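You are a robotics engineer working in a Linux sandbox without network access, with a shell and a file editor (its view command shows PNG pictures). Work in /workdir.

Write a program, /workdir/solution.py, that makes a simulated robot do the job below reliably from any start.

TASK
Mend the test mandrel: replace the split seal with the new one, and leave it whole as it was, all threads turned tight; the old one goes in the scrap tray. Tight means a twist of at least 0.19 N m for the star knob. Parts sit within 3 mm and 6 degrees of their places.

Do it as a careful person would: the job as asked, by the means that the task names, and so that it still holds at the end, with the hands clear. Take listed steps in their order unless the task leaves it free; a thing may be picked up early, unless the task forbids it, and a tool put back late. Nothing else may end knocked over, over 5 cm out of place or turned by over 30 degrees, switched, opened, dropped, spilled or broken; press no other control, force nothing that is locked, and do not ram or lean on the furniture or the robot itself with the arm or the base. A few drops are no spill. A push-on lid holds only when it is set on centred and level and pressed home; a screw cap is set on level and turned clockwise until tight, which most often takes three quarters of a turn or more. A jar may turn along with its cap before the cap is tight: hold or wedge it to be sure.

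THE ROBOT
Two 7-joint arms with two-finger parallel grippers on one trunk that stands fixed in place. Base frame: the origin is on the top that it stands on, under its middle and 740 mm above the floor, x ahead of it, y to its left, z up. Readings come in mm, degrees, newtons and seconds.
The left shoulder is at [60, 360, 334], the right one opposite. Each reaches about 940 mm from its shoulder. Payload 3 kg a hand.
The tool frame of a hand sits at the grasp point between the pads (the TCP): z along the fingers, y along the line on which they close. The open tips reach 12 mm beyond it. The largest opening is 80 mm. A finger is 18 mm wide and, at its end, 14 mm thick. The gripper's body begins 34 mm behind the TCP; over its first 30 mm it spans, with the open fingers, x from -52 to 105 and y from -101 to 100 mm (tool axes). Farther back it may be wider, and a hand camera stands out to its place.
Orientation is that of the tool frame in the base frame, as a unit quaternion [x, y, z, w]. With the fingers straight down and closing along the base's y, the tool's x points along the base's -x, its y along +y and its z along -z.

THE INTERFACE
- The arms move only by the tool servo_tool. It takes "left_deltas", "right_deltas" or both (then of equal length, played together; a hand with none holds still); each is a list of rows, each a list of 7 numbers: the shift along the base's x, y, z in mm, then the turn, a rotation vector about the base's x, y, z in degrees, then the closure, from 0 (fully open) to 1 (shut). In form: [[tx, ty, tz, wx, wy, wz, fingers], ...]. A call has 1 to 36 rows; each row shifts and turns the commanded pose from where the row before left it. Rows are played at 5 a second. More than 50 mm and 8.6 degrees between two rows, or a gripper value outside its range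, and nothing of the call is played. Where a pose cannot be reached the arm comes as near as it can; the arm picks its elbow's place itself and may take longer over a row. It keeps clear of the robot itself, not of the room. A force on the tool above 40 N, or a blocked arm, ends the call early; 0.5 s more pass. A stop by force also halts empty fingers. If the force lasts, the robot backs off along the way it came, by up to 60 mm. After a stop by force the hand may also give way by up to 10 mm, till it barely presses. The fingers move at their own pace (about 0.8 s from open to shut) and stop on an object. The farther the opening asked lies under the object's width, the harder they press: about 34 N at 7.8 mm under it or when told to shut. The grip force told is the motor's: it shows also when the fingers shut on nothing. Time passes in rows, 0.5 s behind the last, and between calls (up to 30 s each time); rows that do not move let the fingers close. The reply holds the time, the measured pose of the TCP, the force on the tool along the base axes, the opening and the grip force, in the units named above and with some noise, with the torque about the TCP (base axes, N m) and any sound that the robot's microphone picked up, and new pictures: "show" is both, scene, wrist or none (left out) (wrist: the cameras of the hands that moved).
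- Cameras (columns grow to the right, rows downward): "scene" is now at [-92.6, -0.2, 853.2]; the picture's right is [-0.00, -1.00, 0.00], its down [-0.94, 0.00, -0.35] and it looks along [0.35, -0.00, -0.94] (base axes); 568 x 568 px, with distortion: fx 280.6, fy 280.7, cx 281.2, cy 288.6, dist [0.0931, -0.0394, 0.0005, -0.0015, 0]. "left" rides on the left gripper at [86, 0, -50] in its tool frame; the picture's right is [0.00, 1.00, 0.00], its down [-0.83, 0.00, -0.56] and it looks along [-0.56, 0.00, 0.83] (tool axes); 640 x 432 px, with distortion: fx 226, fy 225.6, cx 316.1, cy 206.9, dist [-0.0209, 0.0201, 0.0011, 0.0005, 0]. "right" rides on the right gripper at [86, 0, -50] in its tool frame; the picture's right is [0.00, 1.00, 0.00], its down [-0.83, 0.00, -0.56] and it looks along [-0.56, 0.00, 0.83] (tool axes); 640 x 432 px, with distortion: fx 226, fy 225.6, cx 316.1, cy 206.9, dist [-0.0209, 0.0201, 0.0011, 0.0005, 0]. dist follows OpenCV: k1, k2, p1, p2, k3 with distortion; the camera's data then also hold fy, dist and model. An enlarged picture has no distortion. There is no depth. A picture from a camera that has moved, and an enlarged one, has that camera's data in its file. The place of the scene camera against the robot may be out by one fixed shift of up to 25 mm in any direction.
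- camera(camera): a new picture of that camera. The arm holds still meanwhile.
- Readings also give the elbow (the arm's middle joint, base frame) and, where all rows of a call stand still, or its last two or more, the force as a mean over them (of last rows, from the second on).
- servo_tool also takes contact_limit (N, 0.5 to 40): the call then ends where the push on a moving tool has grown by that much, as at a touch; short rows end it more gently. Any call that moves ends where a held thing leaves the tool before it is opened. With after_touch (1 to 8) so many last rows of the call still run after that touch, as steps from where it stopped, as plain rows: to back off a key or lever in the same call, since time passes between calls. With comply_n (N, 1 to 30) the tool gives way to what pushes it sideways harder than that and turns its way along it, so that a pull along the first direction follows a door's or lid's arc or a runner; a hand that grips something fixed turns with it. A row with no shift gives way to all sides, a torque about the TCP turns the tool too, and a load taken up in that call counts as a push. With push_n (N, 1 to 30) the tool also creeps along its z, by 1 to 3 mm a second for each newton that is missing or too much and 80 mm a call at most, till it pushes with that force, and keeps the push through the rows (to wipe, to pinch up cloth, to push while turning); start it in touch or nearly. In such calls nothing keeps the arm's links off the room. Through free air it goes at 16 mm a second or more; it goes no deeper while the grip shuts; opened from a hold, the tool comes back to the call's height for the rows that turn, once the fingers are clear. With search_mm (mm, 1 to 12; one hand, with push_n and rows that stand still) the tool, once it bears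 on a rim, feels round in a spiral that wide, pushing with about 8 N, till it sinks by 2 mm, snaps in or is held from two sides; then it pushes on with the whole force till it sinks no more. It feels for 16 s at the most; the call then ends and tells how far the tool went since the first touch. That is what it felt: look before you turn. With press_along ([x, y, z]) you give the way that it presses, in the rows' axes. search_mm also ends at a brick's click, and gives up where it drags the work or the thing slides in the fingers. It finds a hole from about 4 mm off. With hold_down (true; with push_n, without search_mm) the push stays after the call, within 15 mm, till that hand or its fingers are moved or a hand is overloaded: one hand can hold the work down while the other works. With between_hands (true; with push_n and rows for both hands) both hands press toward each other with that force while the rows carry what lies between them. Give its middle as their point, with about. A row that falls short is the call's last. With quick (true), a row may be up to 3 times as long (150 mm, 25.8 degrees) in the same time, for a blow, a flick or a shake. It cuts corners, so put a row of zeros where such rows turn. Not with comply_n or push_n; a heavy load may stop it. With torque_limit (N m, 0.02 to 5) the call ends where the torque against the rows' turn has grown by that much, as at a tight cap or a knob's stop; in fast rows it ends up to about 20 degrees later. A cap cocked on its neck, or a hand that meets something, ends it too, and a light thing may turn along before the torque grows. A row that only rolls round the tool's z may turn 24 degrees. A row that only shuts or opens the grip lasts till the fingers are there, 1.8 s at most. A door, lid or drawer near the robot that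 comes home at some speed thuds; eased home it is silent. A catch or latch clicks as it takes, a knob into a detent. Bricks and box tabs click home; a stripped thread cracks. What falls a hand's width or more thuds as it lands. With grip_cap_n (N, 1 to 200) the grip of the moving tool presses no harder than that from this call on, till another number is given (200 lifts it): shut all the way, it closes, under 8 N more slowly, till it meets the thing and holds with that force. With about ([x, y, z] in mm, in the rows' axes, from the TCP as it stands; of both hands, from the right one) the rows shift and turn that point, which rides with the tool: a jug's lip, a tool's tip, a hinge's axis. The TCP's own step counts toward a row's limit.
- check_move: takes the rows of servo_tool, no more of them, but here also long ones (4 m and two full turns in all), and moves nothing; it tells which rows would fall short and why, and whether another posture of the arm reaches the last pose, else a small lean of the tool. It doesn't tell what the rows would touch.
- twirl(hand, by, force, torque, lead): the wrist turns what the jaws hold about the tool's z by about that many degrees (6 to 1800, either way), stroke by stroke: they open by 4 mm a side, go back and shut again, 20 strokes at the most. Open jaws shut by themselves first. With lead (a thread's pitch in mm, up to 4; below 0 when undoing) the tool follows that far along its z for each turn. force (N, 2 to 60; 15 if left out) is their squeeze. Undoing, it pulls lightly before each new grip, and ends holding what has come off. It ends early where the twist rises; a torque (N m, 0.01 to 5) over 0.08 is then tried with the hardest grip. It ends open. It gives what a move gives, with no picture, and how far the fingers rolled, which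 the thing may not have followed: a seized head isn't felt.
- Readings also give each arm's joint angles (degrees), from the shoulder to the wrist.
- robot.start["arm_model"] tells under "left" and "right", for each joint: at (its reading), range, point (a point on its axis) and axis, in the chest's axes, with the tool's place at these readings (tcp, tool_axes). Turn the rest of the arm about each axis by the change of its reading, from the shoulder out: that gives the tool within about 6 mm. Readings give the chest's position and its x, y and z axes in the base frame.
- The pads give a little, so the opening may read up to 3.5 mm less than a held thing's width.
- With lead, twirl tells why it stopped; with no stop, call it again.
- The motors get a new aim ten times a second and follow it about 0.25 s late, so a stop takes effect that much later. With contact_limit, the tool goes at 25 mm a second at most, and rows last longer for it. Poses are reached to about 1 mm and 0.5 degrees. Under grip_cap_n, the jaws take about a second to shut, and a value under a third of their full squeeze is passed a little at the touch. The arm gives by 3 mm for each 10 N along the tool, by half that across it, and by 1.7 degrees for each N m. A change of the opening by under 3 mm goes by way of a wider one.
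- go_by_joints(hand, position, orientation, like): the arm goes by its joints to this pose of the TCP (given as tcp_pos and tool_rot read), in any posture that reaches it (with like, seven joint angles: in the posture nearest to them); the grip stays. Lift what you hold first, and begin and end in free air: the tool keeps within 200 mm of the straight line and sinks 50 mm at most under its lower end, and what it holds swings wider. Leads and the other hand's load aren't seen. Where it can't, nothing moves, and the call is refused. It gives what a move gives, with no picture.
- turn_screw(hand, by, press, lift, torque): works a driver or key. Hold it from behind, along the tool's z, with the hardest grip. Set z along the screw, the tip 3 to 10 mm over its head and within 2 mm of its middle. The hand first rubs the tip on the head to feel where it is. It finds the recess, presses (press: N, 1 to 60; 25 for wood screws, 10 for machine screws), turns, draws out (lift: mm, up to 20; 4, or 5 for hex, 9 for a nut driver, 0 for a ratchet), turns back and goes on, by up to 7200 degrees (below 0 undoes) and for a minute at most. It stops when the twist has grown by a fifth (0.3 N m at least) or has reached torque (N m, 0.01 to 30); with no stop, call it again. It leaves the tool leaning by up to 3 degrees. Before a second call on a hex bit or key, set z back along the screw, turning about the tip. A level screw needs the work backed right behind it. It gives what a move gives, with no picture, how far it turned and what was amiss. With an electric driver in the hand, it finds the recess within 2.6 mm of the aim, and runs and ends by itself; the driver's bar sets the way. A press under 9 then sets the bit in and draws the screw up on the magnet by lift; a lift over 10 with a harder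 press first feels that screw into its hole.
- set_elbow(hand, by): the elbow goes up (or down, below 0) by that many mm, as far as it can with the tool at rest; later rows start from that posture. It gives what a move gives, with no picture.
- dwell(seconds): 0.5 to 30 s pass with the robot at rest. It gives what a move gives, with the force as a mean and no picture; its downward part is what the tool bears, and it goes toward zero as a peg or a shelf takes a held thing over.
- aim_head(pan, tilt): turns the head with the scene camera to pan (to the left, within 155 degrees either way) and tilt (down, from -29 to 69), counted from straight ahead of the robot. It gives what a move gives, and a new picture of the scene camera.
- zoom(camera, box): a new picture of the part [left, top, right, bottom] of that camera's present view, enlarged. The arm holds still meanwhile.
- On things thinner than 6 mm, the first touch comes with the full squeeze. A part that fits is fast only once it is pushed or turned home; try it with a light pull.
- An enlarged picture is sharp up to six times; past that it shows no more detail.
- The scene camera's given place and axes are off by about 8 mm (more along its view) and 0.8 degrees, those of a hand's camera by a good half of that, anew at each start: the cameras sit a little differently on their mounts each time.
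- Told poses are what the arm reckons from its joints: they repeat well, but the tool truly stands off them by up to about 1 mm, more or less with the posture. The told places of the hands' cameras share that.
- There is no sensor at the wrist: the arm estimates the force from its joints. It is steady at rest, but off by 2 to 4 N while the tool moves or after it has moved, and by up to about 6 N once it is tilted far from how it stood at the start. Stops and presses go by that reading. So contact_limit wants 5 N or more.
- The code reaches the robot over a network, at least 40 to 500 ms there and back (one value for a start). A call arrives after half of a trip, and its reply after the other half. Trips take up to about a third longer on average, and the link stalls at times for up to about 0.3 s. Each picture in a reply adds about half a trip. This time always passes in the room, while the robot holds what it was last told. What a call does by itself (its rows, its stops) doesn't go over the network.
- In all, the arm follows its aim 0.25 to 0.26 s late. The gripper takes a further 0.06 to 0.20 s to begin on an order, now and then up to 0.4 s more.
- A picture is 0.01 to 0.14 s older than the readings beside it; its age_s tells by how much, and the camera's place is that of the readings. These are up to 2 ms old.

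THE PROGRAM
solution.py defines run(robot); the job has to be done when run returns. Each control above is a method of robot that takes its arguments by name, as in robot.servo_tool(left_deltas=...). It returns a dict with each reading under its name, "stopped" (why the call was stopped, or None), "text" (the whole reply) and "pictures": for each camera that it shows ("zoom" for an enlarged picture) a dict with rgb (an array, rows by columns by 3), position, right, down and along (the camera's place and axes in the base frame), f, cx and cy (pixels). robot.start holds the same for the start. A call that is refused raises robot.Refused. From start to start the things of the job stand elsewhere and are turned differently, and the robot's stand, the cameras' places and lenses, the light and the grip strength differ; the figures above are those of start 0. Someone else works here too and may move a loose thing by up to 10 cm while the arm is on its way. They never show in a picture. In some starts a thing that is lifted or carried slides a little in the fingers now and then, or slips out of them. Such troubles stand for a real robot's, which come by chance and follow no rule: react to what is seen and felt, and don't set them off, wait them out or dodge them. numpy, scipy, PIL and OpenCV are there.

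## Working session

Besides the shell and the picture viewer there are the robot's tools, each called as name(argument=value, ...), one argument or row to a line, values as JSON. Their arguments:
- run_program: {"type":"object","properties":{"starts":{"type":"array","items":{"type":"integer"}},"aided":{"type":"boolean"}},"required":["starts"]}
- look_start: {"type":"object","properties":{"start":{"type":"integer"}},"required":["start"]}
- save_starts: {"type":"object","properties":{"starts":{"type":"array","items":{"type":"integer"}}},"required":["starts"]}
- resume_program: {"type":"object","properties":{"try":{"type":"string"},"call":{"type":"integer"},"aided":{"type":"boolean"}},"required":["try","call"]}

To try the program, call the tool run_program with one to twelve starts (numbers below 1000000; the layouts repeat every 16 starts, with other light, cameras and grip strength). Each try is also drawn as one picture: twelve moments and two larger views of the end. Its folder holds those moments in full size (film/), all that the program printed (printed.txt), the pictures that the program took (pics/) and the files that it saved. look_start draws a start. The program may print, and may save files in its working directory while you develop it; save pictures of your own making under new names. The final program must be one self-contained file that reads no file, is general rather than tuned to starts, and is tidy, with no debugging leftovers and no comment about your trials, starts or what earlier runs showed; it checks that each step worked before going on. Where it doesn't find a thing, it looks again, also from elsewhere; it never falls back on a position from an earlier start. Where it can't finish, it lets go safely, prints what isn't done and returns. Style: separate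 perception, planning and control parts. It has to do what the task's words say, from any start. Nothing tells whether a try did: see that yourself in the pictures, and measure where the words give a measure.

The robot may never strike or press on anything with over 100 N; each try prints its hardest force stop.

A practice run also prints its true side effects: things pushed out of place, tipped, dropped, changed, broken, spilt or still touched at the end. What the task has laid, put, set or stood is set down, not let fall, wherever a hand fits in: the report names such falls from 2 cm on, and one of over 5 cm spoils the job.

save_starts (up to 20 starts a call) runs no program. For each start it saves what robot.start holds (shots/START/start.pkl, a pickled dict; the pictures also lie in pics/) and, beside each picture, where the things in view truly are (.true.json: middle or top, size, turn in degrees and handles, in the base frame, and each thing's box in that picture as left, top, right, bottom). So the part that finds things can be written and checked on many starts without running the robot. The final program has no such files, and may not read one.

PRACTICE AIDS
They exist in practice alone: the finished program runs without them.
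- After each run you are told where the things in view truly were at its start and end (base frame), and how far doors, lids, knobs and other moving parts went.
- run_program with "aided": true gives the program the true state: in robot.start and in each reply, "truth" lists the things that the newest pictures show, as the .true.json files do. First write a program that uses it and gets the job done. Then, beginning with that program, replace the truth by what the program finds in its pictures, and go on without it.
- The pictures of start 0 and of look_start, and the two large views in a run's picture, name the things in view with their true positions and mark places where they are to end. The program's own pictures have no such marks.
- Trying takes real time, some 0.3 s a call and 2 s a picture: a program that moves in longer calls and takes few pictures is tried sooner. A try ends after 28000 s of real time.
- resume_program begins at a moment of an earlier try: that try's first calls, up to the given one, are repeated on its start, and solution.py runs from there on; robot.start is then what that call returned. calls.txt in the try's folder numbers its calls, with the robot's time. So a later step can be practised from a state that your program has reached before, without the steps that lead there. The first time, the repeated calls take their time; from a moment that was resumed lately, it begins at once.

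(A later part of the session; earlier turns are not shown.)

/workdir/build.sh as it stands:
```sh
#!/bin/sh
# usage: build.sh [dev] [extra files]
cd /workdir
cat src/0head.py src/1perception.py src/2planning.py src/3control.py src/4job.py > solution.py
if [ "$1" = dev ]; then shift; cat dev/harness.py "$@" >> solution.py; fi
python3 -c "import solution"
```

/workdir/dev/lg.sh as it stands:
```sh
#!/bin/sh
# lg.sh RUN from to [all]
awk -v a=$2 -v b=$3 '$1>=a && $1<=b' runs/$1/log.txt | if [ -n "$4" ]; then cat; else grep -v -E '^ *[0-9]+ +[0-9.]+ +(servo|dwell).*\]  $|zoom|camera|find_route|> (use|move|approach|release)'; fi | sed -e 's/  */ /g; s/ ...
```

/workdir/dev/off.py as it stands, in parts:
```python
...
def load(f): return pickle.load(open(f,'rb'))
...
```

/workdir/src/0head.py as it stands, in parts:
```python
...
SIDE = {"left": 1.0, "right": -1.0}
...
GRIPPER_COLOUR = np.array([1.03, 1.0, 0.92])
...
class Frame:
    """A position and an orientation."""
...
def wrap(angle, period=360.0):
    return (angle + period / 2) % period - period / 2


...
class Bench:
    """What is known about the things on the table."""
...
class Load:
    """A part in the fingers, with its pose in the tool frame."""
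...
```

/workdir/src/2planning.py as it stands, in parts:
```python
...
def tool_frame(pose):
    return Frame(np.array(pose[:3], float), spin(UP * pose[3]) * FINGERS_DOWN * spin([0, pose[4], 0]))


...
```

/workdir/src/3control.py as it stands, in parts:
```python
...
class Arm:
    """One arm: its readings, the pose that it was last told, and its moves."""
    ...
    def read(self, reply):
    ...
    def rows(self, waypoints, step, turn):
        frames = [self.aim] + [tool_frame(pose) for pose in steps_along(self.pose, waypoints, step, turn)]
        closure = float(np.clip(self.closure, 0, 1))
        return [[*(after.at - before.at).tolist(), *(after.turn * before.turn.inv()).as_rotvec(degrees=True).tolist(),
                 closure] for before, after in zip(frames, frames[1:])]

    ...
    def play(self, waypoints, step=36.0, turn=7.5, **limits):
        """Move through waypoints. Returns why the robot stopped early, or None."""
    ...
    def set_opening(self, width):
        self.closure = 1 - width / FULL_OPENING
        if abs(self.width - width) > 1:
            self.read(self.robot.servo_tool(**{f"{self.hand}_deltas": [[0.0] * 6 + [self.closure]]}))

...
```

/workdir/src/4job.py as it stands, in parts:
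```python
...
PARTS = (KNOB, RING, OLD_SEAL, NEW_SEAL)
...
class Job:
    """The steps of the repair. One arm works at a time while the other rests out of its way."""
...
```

View /workdir/pics/m.png

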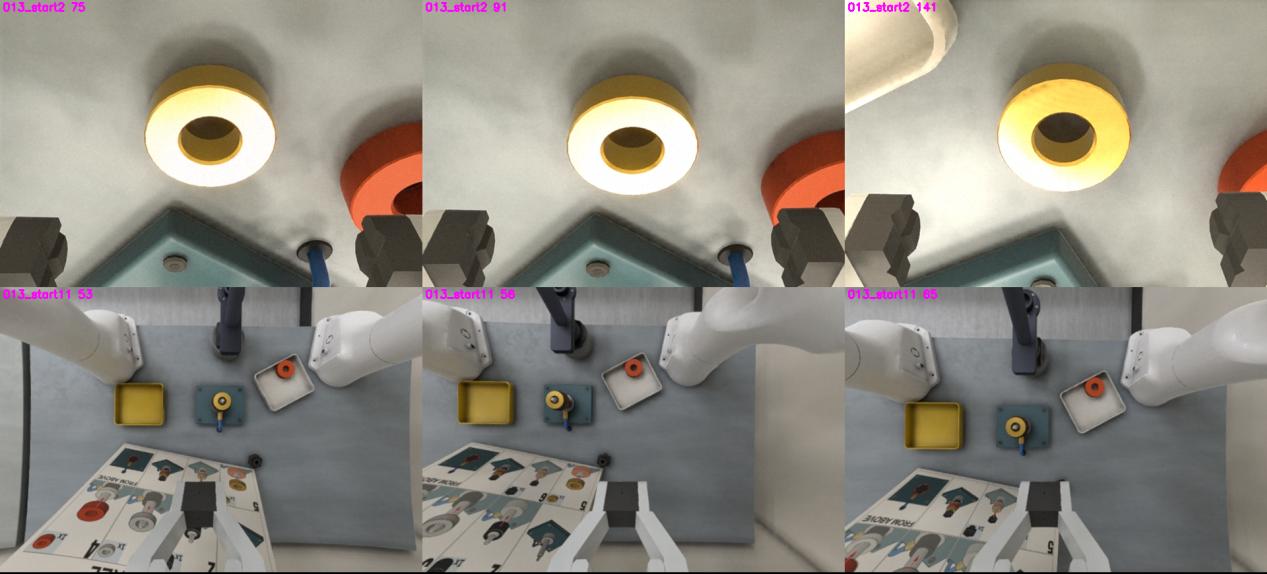

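```bash
cd /workdir
for s in 0 4 12; do grep -A9 '> lower_onto_post' runs/013_start$s/log.txt | grep -E 'sight_axis|fit_held' | sed -e 's/  */ /g; s/tilt 0.0 head 0//; s/head [-0-9]*//g' | cut -c1-170; done; n=$(grep '> screw_on' runs/013_start0/log.txt | awk '{print $1}'); dev/lg.sh 013_start0 $((n+5)) 200 all | sed 's/ q \[[^]]*\]//; s/{.by.*0.3}//' | cut -c1-150; grep -h -E "contact_limit': (14|7)|push_n" runs/013_start{0,4,12}/log.txt | sed 's/  */ /g; s/ q \[[^]]*\]//' | cut -c1-150
```

```text
 135 434.9 = sight_axis () [195.2 80.8 0. ] 
 136 434.9 = fit_held (new seal) (<[-0.1 0.3 8.1] tilt 179.7 >, 0.99) world <[194.9 80.8 132. ] tilt 0.4 > TRUE [195.0, 80.0, 132.0] tilt 0
 159 469.4 = sight_axis () [195.3 80.6 -0. ] 
 160 469.4 = fit_held (pressure ring) (<[-0.6 -0.1 8.9] tilt 179.7 >, 0.96) world <[194.4 81. 131.4] tilt 0.1 > TRUE [194.0, 80.0, 132.0] tilt 0
 181 506.3 = sight_axis () [195.2 80.8 -0. ] 
 182 506.3 = fit_held (star knob) (<[-0.3 0.1 8.2] tilt 179.8 >, 0.98) world <[195.1 82. 147.4] tilt 0.3 > TRUE [195.0, 81.0, 147.0] tilt 0
 111 374.8 = sight_axis () [194.3 181.4 0. ] 
 112 374.8 = fit_held (new seal) (<[-0.8 -0.3 6.3] tilt 179.7 >, 0.96) world <[194.9 181.3 132.7] tilt 0.2 > TRUE [196.0, 180.0, 133.0] tilt 0
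 135 407.2 = sight_axis () [194.3 181.2 -0. ] 
 136 407.2 = fit_held (pressure ring) (<[-0.8 0.1 7.2] tilt 179.9 >, 0.96) world <[194.2 181.1 131.2] tilt 0.1 > TRUE [195.0, 180.0, 131.0] tilt 0
 155 436.9 = sight_axis () [194.3 181.4 -0. ] 
 156 436.9 = fit_held (star knob) (<[-0.5 -0.4 6.5] tilt 179.8 >, 1.00) world <[194.3 182.1 146.5] tilt 0.4 > TRUE [195.0, 181.0, 146.0] tilt 0
 140 448.4 = sight_axis () [195.1 -18.4 0. ] 
 141 448.4 = fit_held (new seal) (<[-0.1 -0.6 6.5] tilt 179.8 >, 0.96) world <[195.1 -19.7 133.3] tilt 0.2 > TRUE [195.0, -21.0, 133.0] tilt 0
 161 481.9 = sight_axis () [195. -18.4 0. ] 
 162 481.9 = fit_held (pressure ring) (<[-1.7 -0.1 7.5] tilt 179.8 >, 0.94) world <[193.8 -18.5 131.5] tilt 0.3 > TRUE [194.0, -20.0, 132.0] tilt 0
 185 519.0 = sight_axis () [195. -18.3 0. ] 
 186 519.0 = fit_held (star knob) (<[-0.8 -0.3 7.8] tilt 179.8 >, 0.95) world <[195.4 -17.6 146.1] tilt 0.1 > TRUE [195.0, -19.0, 146.0] tilt 0
 183 508.7 servo r 2 [195.7 80.3 134.5] [123.3 -0.5 0.1] F [0.3 2.2 1. ] Tz -0.11 w 45.1 34.1 
 184 511.3 servo r 9 {'cl': 7} [195.5 80.3 126.9] [123.3 -0.6 0.2] F [-0.2 1.3 1.2] Tz 0.05 w 45.1 33.9 
 185 541.5 twirl r 0  [195.5 79.8 124.7] [122.8 -0.6 0.6] F [0.8 1.9 0.2] Tz -0.05 w 68.4 0.0 ['fingers rolled
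 186 542.5 servo r 1 [195.3 79.8 124.7] [122.8 -0. -0.3] F [0.6 1.5 -0.3] Tz 0.03 w 68.4 0.0 
 187 573.8 twirl r 0  [195.1 79.9 123. ] [122.9 0.2 -0.1] F [0.5 2. -0.5] Tz -0.05 w 68.4 0.1 ['fingers rolled
 188 574.8 servo r 1 [195.1 79.9 123. ] [122.9 0.2 -0.1] F [0.6 1.7 -0.4] Tz -0.07 w 68.4 0.0 
 189 606.5 twirl r 0  [195.2 80.1 120.5] [122.4 -0.5 -0.5] F [2.1 2. 0.3] Tz 0.27 w 68.4 0.0 ['fingers rolled:
 190 607.5 servo r 1 [195.4 81.4 120.6] [122.4 -0.2 0.3] F [2.3 1.1 -0.6] Tz -0.04 w 68.4 0.1 
 191 638.2 twirl r 0  [195.3 80. 118.7] [122.4 -0.3 0.6] F [0.9 2.1 0.3] Tz 0.11 w 68.5 0.0 ['fingers rolled: 
 192 639.2 servo r 1 [195.1 80. 118.7] [122.4 0. 0.3] F [1.2 2.1 -0.1] Tz 0.1 w 68.5 0.0 
 193 670.3 twirl r 0  [195.5 79.9 116.7] [122.2 -0.4 0.5] F [1.3 2.7 0.8] Tz -0.13 w 68.5 0.1 ['fingers rolled
 194 671.3 servo r 1 [195.3 79.9 116.7] [122.2 -0.2 -0. ] F [1.3 2.6 -0.1] Tz 0.19 w 68.5 0.0 
 195 702.6 twirl r 0  [194.8 81. 116.2] [122. 0.7 -0.1] F [1. 1.5 0.5] Tz 0.13 w 68.4 0.1 ['fingers rolled: 36
 196 703.6 servo r 1 [196. 79.7 115.9] [122. 0. 0.] F [0.7 2. 0.6] Tz 0.08 w 68.4 0.0 
 197 731.3 twirl r 0  [196. 79.9 115.6] [164.7 -0.1 0. ] F [0.9 1.4 -0.4] Tz -0.04 w 68.5 0.1 the twist at the
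 198 732.7 servo r 1 [196. 79.9 115.6] [164.7 -0.1 0. ] F [0.7 1.3 -0.5] Tz -0.11 w 79.5 0.0 
 199 734.1 servo r 3 [195.5 79.6 143.2] [164.7 -0.1 -0.1] F [0.9 1.6 -1. ] Tz -0.06 w 79.5 0.0 
 200 734.1 zoom {'camera': 'right', 'box': [224, 167, 391, 344]}
 200 734.1 = fit_on_post (star knob) (<[194.9 80.6 108.1] tilt 0.0 head -45>, 0.96) TRUE [195.0, 80.0, 108.0] tilt 0
 200 734.1 > withdraw ()
 142 445.8 servo r 20 {'contact_limit': 14} [195.2 80.6 80.6] [123. -0.3 0.2] F [1.2 1.2 0.7] Tz -0.07 w 52.2 34.1 
 163 476.1 servo r 14 {'contact_limit': 14} [195.5 80.1 96. ] [123.2 -0.2 0.1] F [-2. 1.4 0.6] Tz -0.04 w 45.2 33.8 
 184 511.3 servo r 9 {'contact_limit': 7} [195.5 80.3 126.9] [123.3 -0.6 0.2] F [-0.2 1.3 1.2] Tz 0.05 w 45.1 33.9 
 118 384.4 servo r 20 {'contact_limit': 14} [194.8 180.8 79.2] [125.9 0.2 0. ] F [-1.5 -1.3 3.7] Tz 0.13 w 52.8 28.9 
 138 412.1 servo r 14 {'contact_limit': 14} [194.9 180.4 95.3] [125.8 0.3 -0. ] F [-1.3 -1.8 4.5] Tz -0.04 w 45.6 28.9 
 158 441.3 servo r 9 {'contact_limit': 7} [194.6 180.5 124.4] [125.8 0.2 0.2] F [1.1 0.2 0.7] Tz 0.21 w 44.8 28.9 stopped in row 9 (right hand): the f
 144 455.9 servo r 20 {'contact_limit': 14} [194.6 -18.6 79.4] [118.7 0.2 0. ] F [-1.2 -0.2 0.5] Tz 0.2 w 52.8 27.8 stopped in row 20 (right hand): th
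 168 490.8 servo r 14 {'contact_limit': 14} [195.8 -19.8 95.2] [118.2 0.4 0.2] F [-1.5 -3.1 4.1] Tz 0.09 w 45.8 27.9 
 192 527.3 servo r 9 {'contact_limit': 7} [195.1 -19.5 125.5] [118.2 -0.2 -0. ] F [-1.9 -3.3 -1.9] Tz 0.1 w 44.2 27.5 stopped in row 9 (right hand): t
```

```bash
cd /workdir && for s in 0 4 12; do grep -E "twirl.*'by': 360" runs/013_start$s/log.txt | sed -E 's/.*\} \[ *[-0-9.]+ +[-0-9.]+ +([0-9.]+) *\].*rolled: ([-0-9.]+).*/\1:\2/' | tr '\n' ' '; grep fit_on_post runs/013_start$s/log.txt | tail -1; grep -E "twirl.*'by': -360" runs/013_start$s/log.txt | sed -E 's/.*rolled: ([-0-9.]+).*/\1/' | tr '\n' ' '; echo; done
cat > dev/x1.py <<'EOF'
def run(robot):
    a=Arm(robot,'right'); print(robot.start['text'][:900])
    def truth():
        r=robot.zoom(camera='right',box=[224,167,391,344]); t=[t for t in r['truth'] if t['name']=='star knob'][0]; return t['centre'][2],t['yaw']
    def tq(s=2):
        r=robot.dwell(seconds=s); a.read(r); return round(a.torque[2],2)
    print('free',[tq(0.5) for _ in range(8)],[tq(3) for _ in range(6)],truth())
    o=[]
    for _ in range(6): a.play([a.pose]*10); o.append(a.torque[2])
    print('still rows',np.array(o).tolist())
    a.set_opening(0.0); print('grip',a.width,a.squeeze,tq())
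    for d in [1]*4+[2]*4+[5]*4+[10]*3+[20]*3:
        p=a.pose+[0,0,0,-d,0]; rows=a.rows([p],10,2.0); r=robot.servo_tool(right_deltas=rows); a.read(r); a.pose=p; a.aim=tool_frame(p)
        print(round(p[3],1),round(wrap(a.tool.heading+180),1),a.torque[2],tq(),tq(),truth(),r['stopped'] or '',r.get('sound') or '',[k for k in r if k not in robot.start])
EOF
./build.sh dev dev/x1.py
```

```text
124.7:360.0 123.:360.0 120.5:360.0 118.7:360.0 116.7:360.0 116.2:360.0 115.6:194.0  200  734.1 = fit_on_post (star knob) (<[194.9  80.6 108.1] tilt 0.0 head -45>, 0.96)  TRUE [195.0, 80.0, 108.0] tilt 0
-360.0 -360.0 -360.0 -360.0 -360.0 -360.0 
122.9:360.0 121.6:360.0 120.6:360.0 118.9:360.0 117.5:360.0 115.8:360.0 115.4:12.0  174  644.6 = fit_on_post (star knob) (<[194.6 181.4 109. ] tilt 0.0 head 8>, 0.92)  TRUE [195.0, 180.0, 109.0] tilt 0
-360.0 -360.0 -360.0 -360.0 -360.0 -360.0 -180.0 
124.1:360.0 123.6:360.0 122.3:360.0 120.7:360.0 119.7:360.0 118.9:360.0 118.1:1.0  208  729.1 = fit_on_post (star knob) (<[195.  -18.6 109.2] tilt 0.0 head 34>, 0.97)  TRUE [195.0, -20.0, 109.0] tilt 0
-360.0 -360.0 -360.0 -360.0 -360.0 -360.0 
```

resume_program(
  try="013_start0",
  call=197,
  aided=true,
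)

```text
start 0: the program crashed; ended at 731 s after 0 calls; force stops 0; side effects: none; picture: runs/014_start0/film.png
truly, at the start (base frame, mm): seal middle [67.0, 168.0, 8.0], turned 25.0 degrees; pressure ring middle [195.0, 80.0, 88.0], turned -90.0 degrees; star knob middle [195.0, 80.0, 109.0], turned -90.0 degrees; split seal middle [195.0, 80.0, 73.0], turned -90.0 degrees; scrap top [195.0, -170.0, 4.0], turned -90.0 degrees; mandrel leaflet middle [396.0, -28.0, 133.0], turned -92.0 degrees
truly, at the end (base frame, mm): distance sleeve middle [195.0, 80.0, 45.0], turned -90.0 degrees; backing ring middle [195.0, 80.0, 60.0], turned -90.0 degrees; seal middle [195.0, 80.0, 73.0], turned 44.0 degrees; pressure ring middle [195.0, 80.0, 88.0], turned -95.0 degrees; star knob middle [195.0, 80.0, 108.0], turned -104.0 degrees; split seal middle [195.0, -169.0, 12.0], turned -17.0 degrees; scrap top [195.0, -170.0, 4.0], turned -90.0 degrees; mandrel leaflet middle [396.0, -28.0, 133.0], turned -92.0 degrees; seal tray middle [205.0, 320.0, 11.0], turned -90.0 degrees; scrap tray middle [195.0, -170.0, 11.0], turned -90.0 degrees
Traceback (most recent call last):
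  File "solution.py", line 1602, in run
    a=Arm(robot,'right'); print(robot.start['text'][:900])
  File "solution.py", line 1020, in __init__
    self.cast = colour_cast(robot.start["pictures"][hand])
                            ~~~~~~~~~~~~~~~~~~~~~~~^^^^^^
KeyError: 'right'
```

```bash
cd /workdir && cat > dev/mkresume.py <<'EOF'
# mkresume.py RUN CALL FIRST_STEP  -> dev/res.py (append after harness): restores the job's beliefs
import sys,pickle,glob,base64
run,call,step=sys.argv[1],int(sys.argv[2]),int(sys.argv[3])
f=open(f'runs/{run}/states.pkl','rb'); st=None
while True:
    try: n,s=pickle.load(f)
    except EOFError: break
    if n<=call: st=s
cast={}
for p in sorted(glob.glob(f'runs/{run}/p*.pkl')):
    d=pickle.load(open(p,'rb')); cast[d['state']['hand']]=d['cast']
s0=pickle.load(open('shots/0/start.pkl','rb'))
blob=base64.b64encode(pickle.dumps((st,cast,s0['arm_model']))).decode()
open('dev/res.py','w').write(f'''
import base64 as _b64
_ST,_CAST,_AM=_pk.loads(_b64.b64decode("{blob}"))
def _FR(t): return None if t is None else Frame(np.array(t[0]),Rotation.from_quat(t[1]))
def _fake(robot):
    robot.start.setdefault("arm_model",_AM)
    robot.start["pictures"]={{h:dict(rgb=np.ones((432,640,3))*(130*_CAST.get(h,np.ones(3))*GRIPPER_COLOUR-8),f=226,cx=316.1,cy=206.9) for h in SIDE}}
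_init2=Job.__init__
def _i2(self,robot):
    _fake(robot); _init2(self,robot); BY={{p.name:p for p in PARTS}}
    if _ST["hand"]!=self.arm.hand: self.arm,self.idle=self.idle,self.arm
    for a in (self.arm,self.idle): a.mount,a.calibrated,a.facing=_ST["arms"][a.hand]
    self.bench=Bench(*[_FR(_ST[k]) for k in ("mandrel","scrap_tray","seal_tray","leaflet")],{{BY[k]:_FR(v) for k,v in _ST["parts"].items()}})
    if _ST["load"] and self.arm.squeeze>3 and self.arm.width>5: self.load=Load(BY[_ST["load"][0]],_FR(_ST["load"][1])); self.arm.closure=1.0
Job.__init__=_i2
_steps=Job.steps
Job.steps=lambda self:_steps(self)[{step}:]
''')
EOF
python3 dev/mkresume.py 013_start0 197 6; sed -i 's/    a=Arm(robot/    _fake(robot); a=Arm(robot/' dev/x1.py; ./build.sh dev dev/res.py dev/x1.py
```

```text
(no output)
```

resume_program(
  try="013_start0",
  call=197,
  aided=true,
)

```text
start 0: the program ran to its end; ended at 923 s after 95 calls; force stops 0; side effects: tm knob is still touched; picture: runs/015_start0/film.png
truly, at the start (base frame, mm): seal middle [67.0, 168.0, 8.0], turned 25.0 degrees; pressure ring middle [195.0, 80.0, 88.0], turned -90.0 degrees; star knob middle [195.0, 80.0, 109.0], turned -90.0 degrees; split seal middle [195.0, 80.0, 73.0], turned -90.0 degrees; scrap top [195.0, -170.0, 4.0], turned -90.0 degrees; mandrel leaflet middle [396.0, -28.0, 133.0], turned -92.0 degrees
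truly, at the end (base frame, mm): distance sleeve middle [195.0, 80.0, 45.0], turned -90.0 degrees; backing ring middle [195.0, 80.0, 60.0], turned -90.0 degrees; seal middle [195.0, 80.0, 73.0], turned 44.0 degrees; pressure ring middle [195.0, 80.0, 88.0], turned -95.0 degrees; star knob middle [195.0, 80.0, 108.0], turned -106.0 degrees; split seal middle [195.0, -169.0, 12.0], turned -17.0 degrees; scrap top [195.0, -170.0, 4.0], turned -90.0 degrees; mandrel leaflet middle [396.0, -28.0, 133.0], turned -92.0 degrees; seal tray middle [205.0, 320.0, 11.0], turned -90.0 degrees; scrap tray middle [195.0, -170.0, 11.0], turned -90.0 degrees
que: [-0.32, 0.1, -0.04]
right_gripper_width: 68.5
right_grip_force: 0.0
right_joint angles: [22.5, 14.0, 47.2, 144.4, -22.2, 27.7, -76.0]
right_elbow: [157.8, -254.1, 627.0]
chest position: [0.1, -0.1, 334.0]
chest axes: [[1.0, 0.0, 0.0], [0.0, 1.0, 0.0], [0.0, 0.0, 1.0]]
head pan, tilt: [-0.1, 69.5]
fingers rolled: 194.0
strokes: 4
stopped: the twist at the wrist rose to the torque asked for
free [np.float64(-0.07), np.float64(-0.06), np.float64(-0.03), np.float64(-0.06), np.float64(-0.07), np.float64(-0.04), np.float64(-0.01), np.float64(0.0)] [np.float64(0.05), np.float64(0.01), np.float64(-0.01), np.float64(0.17), np.float64(0.14), np.float64(0.09)] (108.0, -104.0)
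still rows [0.04, 0.12, 0.05, -0.09, 0.0, 0.06]
grip 45.3 33.5 0.09
163.7 164.5 0.45 0.22 -0.02 (108.0, -104.0)   ["right joints allow a turn about the tool's z of"]
162.7 163.4 0.49 0.11 -0.17 (108.0, -105.0)   ["right joints allow a turn about the tool's z of"]
161.7 162.3 0.41 -0.14 -0.15 (108.0, -105.0)   ["right joints allow a turn about the tool's z of"]
160.7 161.2 0.23 0.07 -0.09 (108.0, -104.0)   ["right joints allow a turn about the tool's z of"]
158.7 159.6 0.39 -0.06 -0.13 (108.0, -104.0)   ["right joints allow a turn about the tool's z of"]
156.7 157.7 0.46 -0.04 -0.26 (108.0, -104.0)   ["right joints allow a turn about the tool's z of"]
154.7 155.5 0.33 0.07 -0.21 (108.0, -104.0)   ["right joints allow a turn about the tool's z of"]
152.7 153.3 0.42 -0.04 -0.28 (108.0, -104.0)   ["right joints allow a turn about the tool's z of"]
147.7 149.3 1.01 0.37 0.46 (108.0, -105.0)   ["right joints allow a turn about the tool's z of"]
142.7 144.0 0.73 0.38 0.49 (108.0, -105.0)   ["right joints allow a turn about the tool's z of"]
137.7 138.9 0.72 0.2 0.29 (108.0, -105.0)   ["right joints allow a turn about the tool's z of"]
132.7 133.8 0.57 0.1 0.02 (108.0, -105.0)   ["right joints allow a turn about the tool's z of"]
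122.7 123.1 0.31 -0.11 -0.16 (108.0, -105.0)   ["right joints allow a turn about the tool's z of"]
112.7 114.2 0.86 0.36 0.42 (108.0, -106.0)   ["right joints allow a turn about the tool's z of"]
102.7 103.9 0.34 0.08 0.2 (108.0, -106.0)   ["right joints allow a turn about the tool's z of"]
82.7 84.4 0.84 0.19 0.06 (108.0, -106.0)   ["right joints allow a turn about the tool's z of"]
62.7 63.2 0.29 -0.34 -0.43 (108.0, -106.0)   ["right joints allow a turn about the tool's z of"]
42.7 43.7 0.49 0.09 0.09 (108.0, -106.0)   ["right joints allow a turn about the tool's z of"]
```

```bash
cd /workdir && grep -E "twirl" runs/013_start0/log.txt | tail -2 | cut -c190-; grep twirl runs/013_start12/log.txt | tail -2 | cut -c1-12,190-; python3 dev/mkresume.py 013_start12 205 6
cat > dev/x1.py <<'EOF'
def run(robot):
    _fake(robot); a=Arm(robot,'right')
    def truth():
        r=robot.zoom(camera='right',box=[224,167,391,344]); t=[t for t in r['truth'] if t['name']=='star knob'][0]; return t['centre'][2],t['yaw']
    def tq(s=0.5):
        r=robot.dwell(seconds=s); a.read(r); return round(a.torque[2],2)
    print('free',tq(),truth())
    a.set_opening(0.0); print('grip',a.width,a.squeeze,tq())
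    for d in [2]*3+[5]*4+[10]*3+[20]*3+[-5,-5,-10,-20,10,20]:
        t0=tq(); p=a.pose+[0,0,0,-d,0]; rows=a.rows([p],10,2.0); r=robot.servo_tool(right_deltas=rows); a.read(r); a.pose=p; a.aim=tool_frame(p)
        print(round(p[3],1),round(wrap(a.tool.heading+180),1),t0,a.torque[2],tq(),truth(),r['stopped'] or '',[(k,r[k]) for k in r if k not in robot.start and 'allow' not in k])
EOF
./build.sh dev dev/res.py dev/x1.py
```

```text
fingers rolled: 360.0']
 the twist at the wrist rose to the torque asked for ['fingers rolled: 194.0']
 203  703.8  ['fingers rolled: 360.0']
 205  726.7 the twist at the wrist rose to the torque asked for ['fingers rolled: 1.0']
```

resume_program(
  try="013_start12",
  call=205,
  aided=true,
)

```text
start 12: the program ran to its end; ended at 815 s after 80 calls; force stops 0; side effects: tm knob is still touched; picture: runs/016_start12/film.png
truly, at the start (base frame, mm): distance sleeve middle [195.0, -20.0, 45.0], turned -90.0 degrees; backing ring middle [195.0, -20.0, 60.0], turned -90.0 degrees; seal middle [33.0, 200.0, 8.0], turned -113.0 degrees; pressure ring middle [195.0, -20.0, 88.0], turned -90.0 degrees; star knob middle [195.0, -20.0, 109.0], turned -90.0 degrees; split seal middle [195.0, -20.0, 73.0], turned -90.0 degrees; scrap top [195.0, -270.0, 4.0], turned -90.0 degrees; mandrel leaflet middle [470.0, -69.0, 133.0], turned -82.0 degrees; scrap tray middle [195.0, -270.0, 11.0], turned -90.0 degrees
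truly, at the end (base frame, mm): distance sleeve middle [195.0, -20.0, 45.0], turned -90.0 degrees; backing ring middle [195.0, -20.0, 60.0], turned -90.0 degrees; seal middle [195.0, -20.0, 73.0], turned -83.0 degrees; pressure ring middle [195.0, -20.0, 88.0], turned -95.0 degrees; star knob middle [195.0, -20.0, 109.0], turned -74.0 degrees; split seal middle [193.0, -268.0, 12.0], turned -113.0 degrees; scrap top [195.0, -270.0, 4.0], turned -90.0 degrees; seal tray middle [205.0, 220.0, 11.0], turned -90.0 degrees; mandrel leaflet middle [470.0, -69.0, 133.0], turned -82.0 degrees; scrap tray middle [195.0, -270.0, 11.0], turned -90.0 degrees
free 0.06 (109.0, -86.0)
grip 44.2 27.8 0.01
106.2 108.2 0.02 0.79 0.81 (109.0, -86.0)  []
104.2 105.8 0.84 1.1 1.0 (109.0, -86.0)  []
102.2 104.0 0.99 0.93 0.87 (109.0, -86.0)  []
97.2 98.5 0.82 0.8 0.62 (109.0, -86.0)  []
92.2 93.2 0.55 0.39 0.41 (109.0, -86.0)  []
87.2 88.2 0.39 0.51 0.64 (109.0, -86.0)  []
82.2 82.7 0.54 0.36 0.33 (109.0, -86.0)  []
72.2 74.0 0.36 1.0 0.9 (109.0, -86.0)  []
62.2 63.2 0.9 0.61 0.63 (109.0, -86.0)  []
52.2 53.0 0.47 0.56 0.51 (109.0, -86.0)  []
32.2 33.5 0.52 0.57 0.55 (109.0, -86.0)  []
12.2 14.0 0.58 0.9 0.79 (109.0, -86.0)  []
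-7.8 -7.2 0.8 0.42 0.41 (109.0, -86.0)  []
-2.8 -2.6 0.44 0.22 0.21 (109.0, -81.0)  []
2.2 2.5 0.09 0.13 0.05 (109.0, -76.0)  []
12.2 11.9 0.14 -0.32 -0.03 (109.0, -66.0)  []
32.2 32.3 0.02 0.05 0.13 (109.0, -46.0)  []
22.2 22.6 0.08 0.17 0.15 (109.0, -55.0)  []
2.2 2.3 0.19 0.11 0.11 (109.0, -74.0)  []
```

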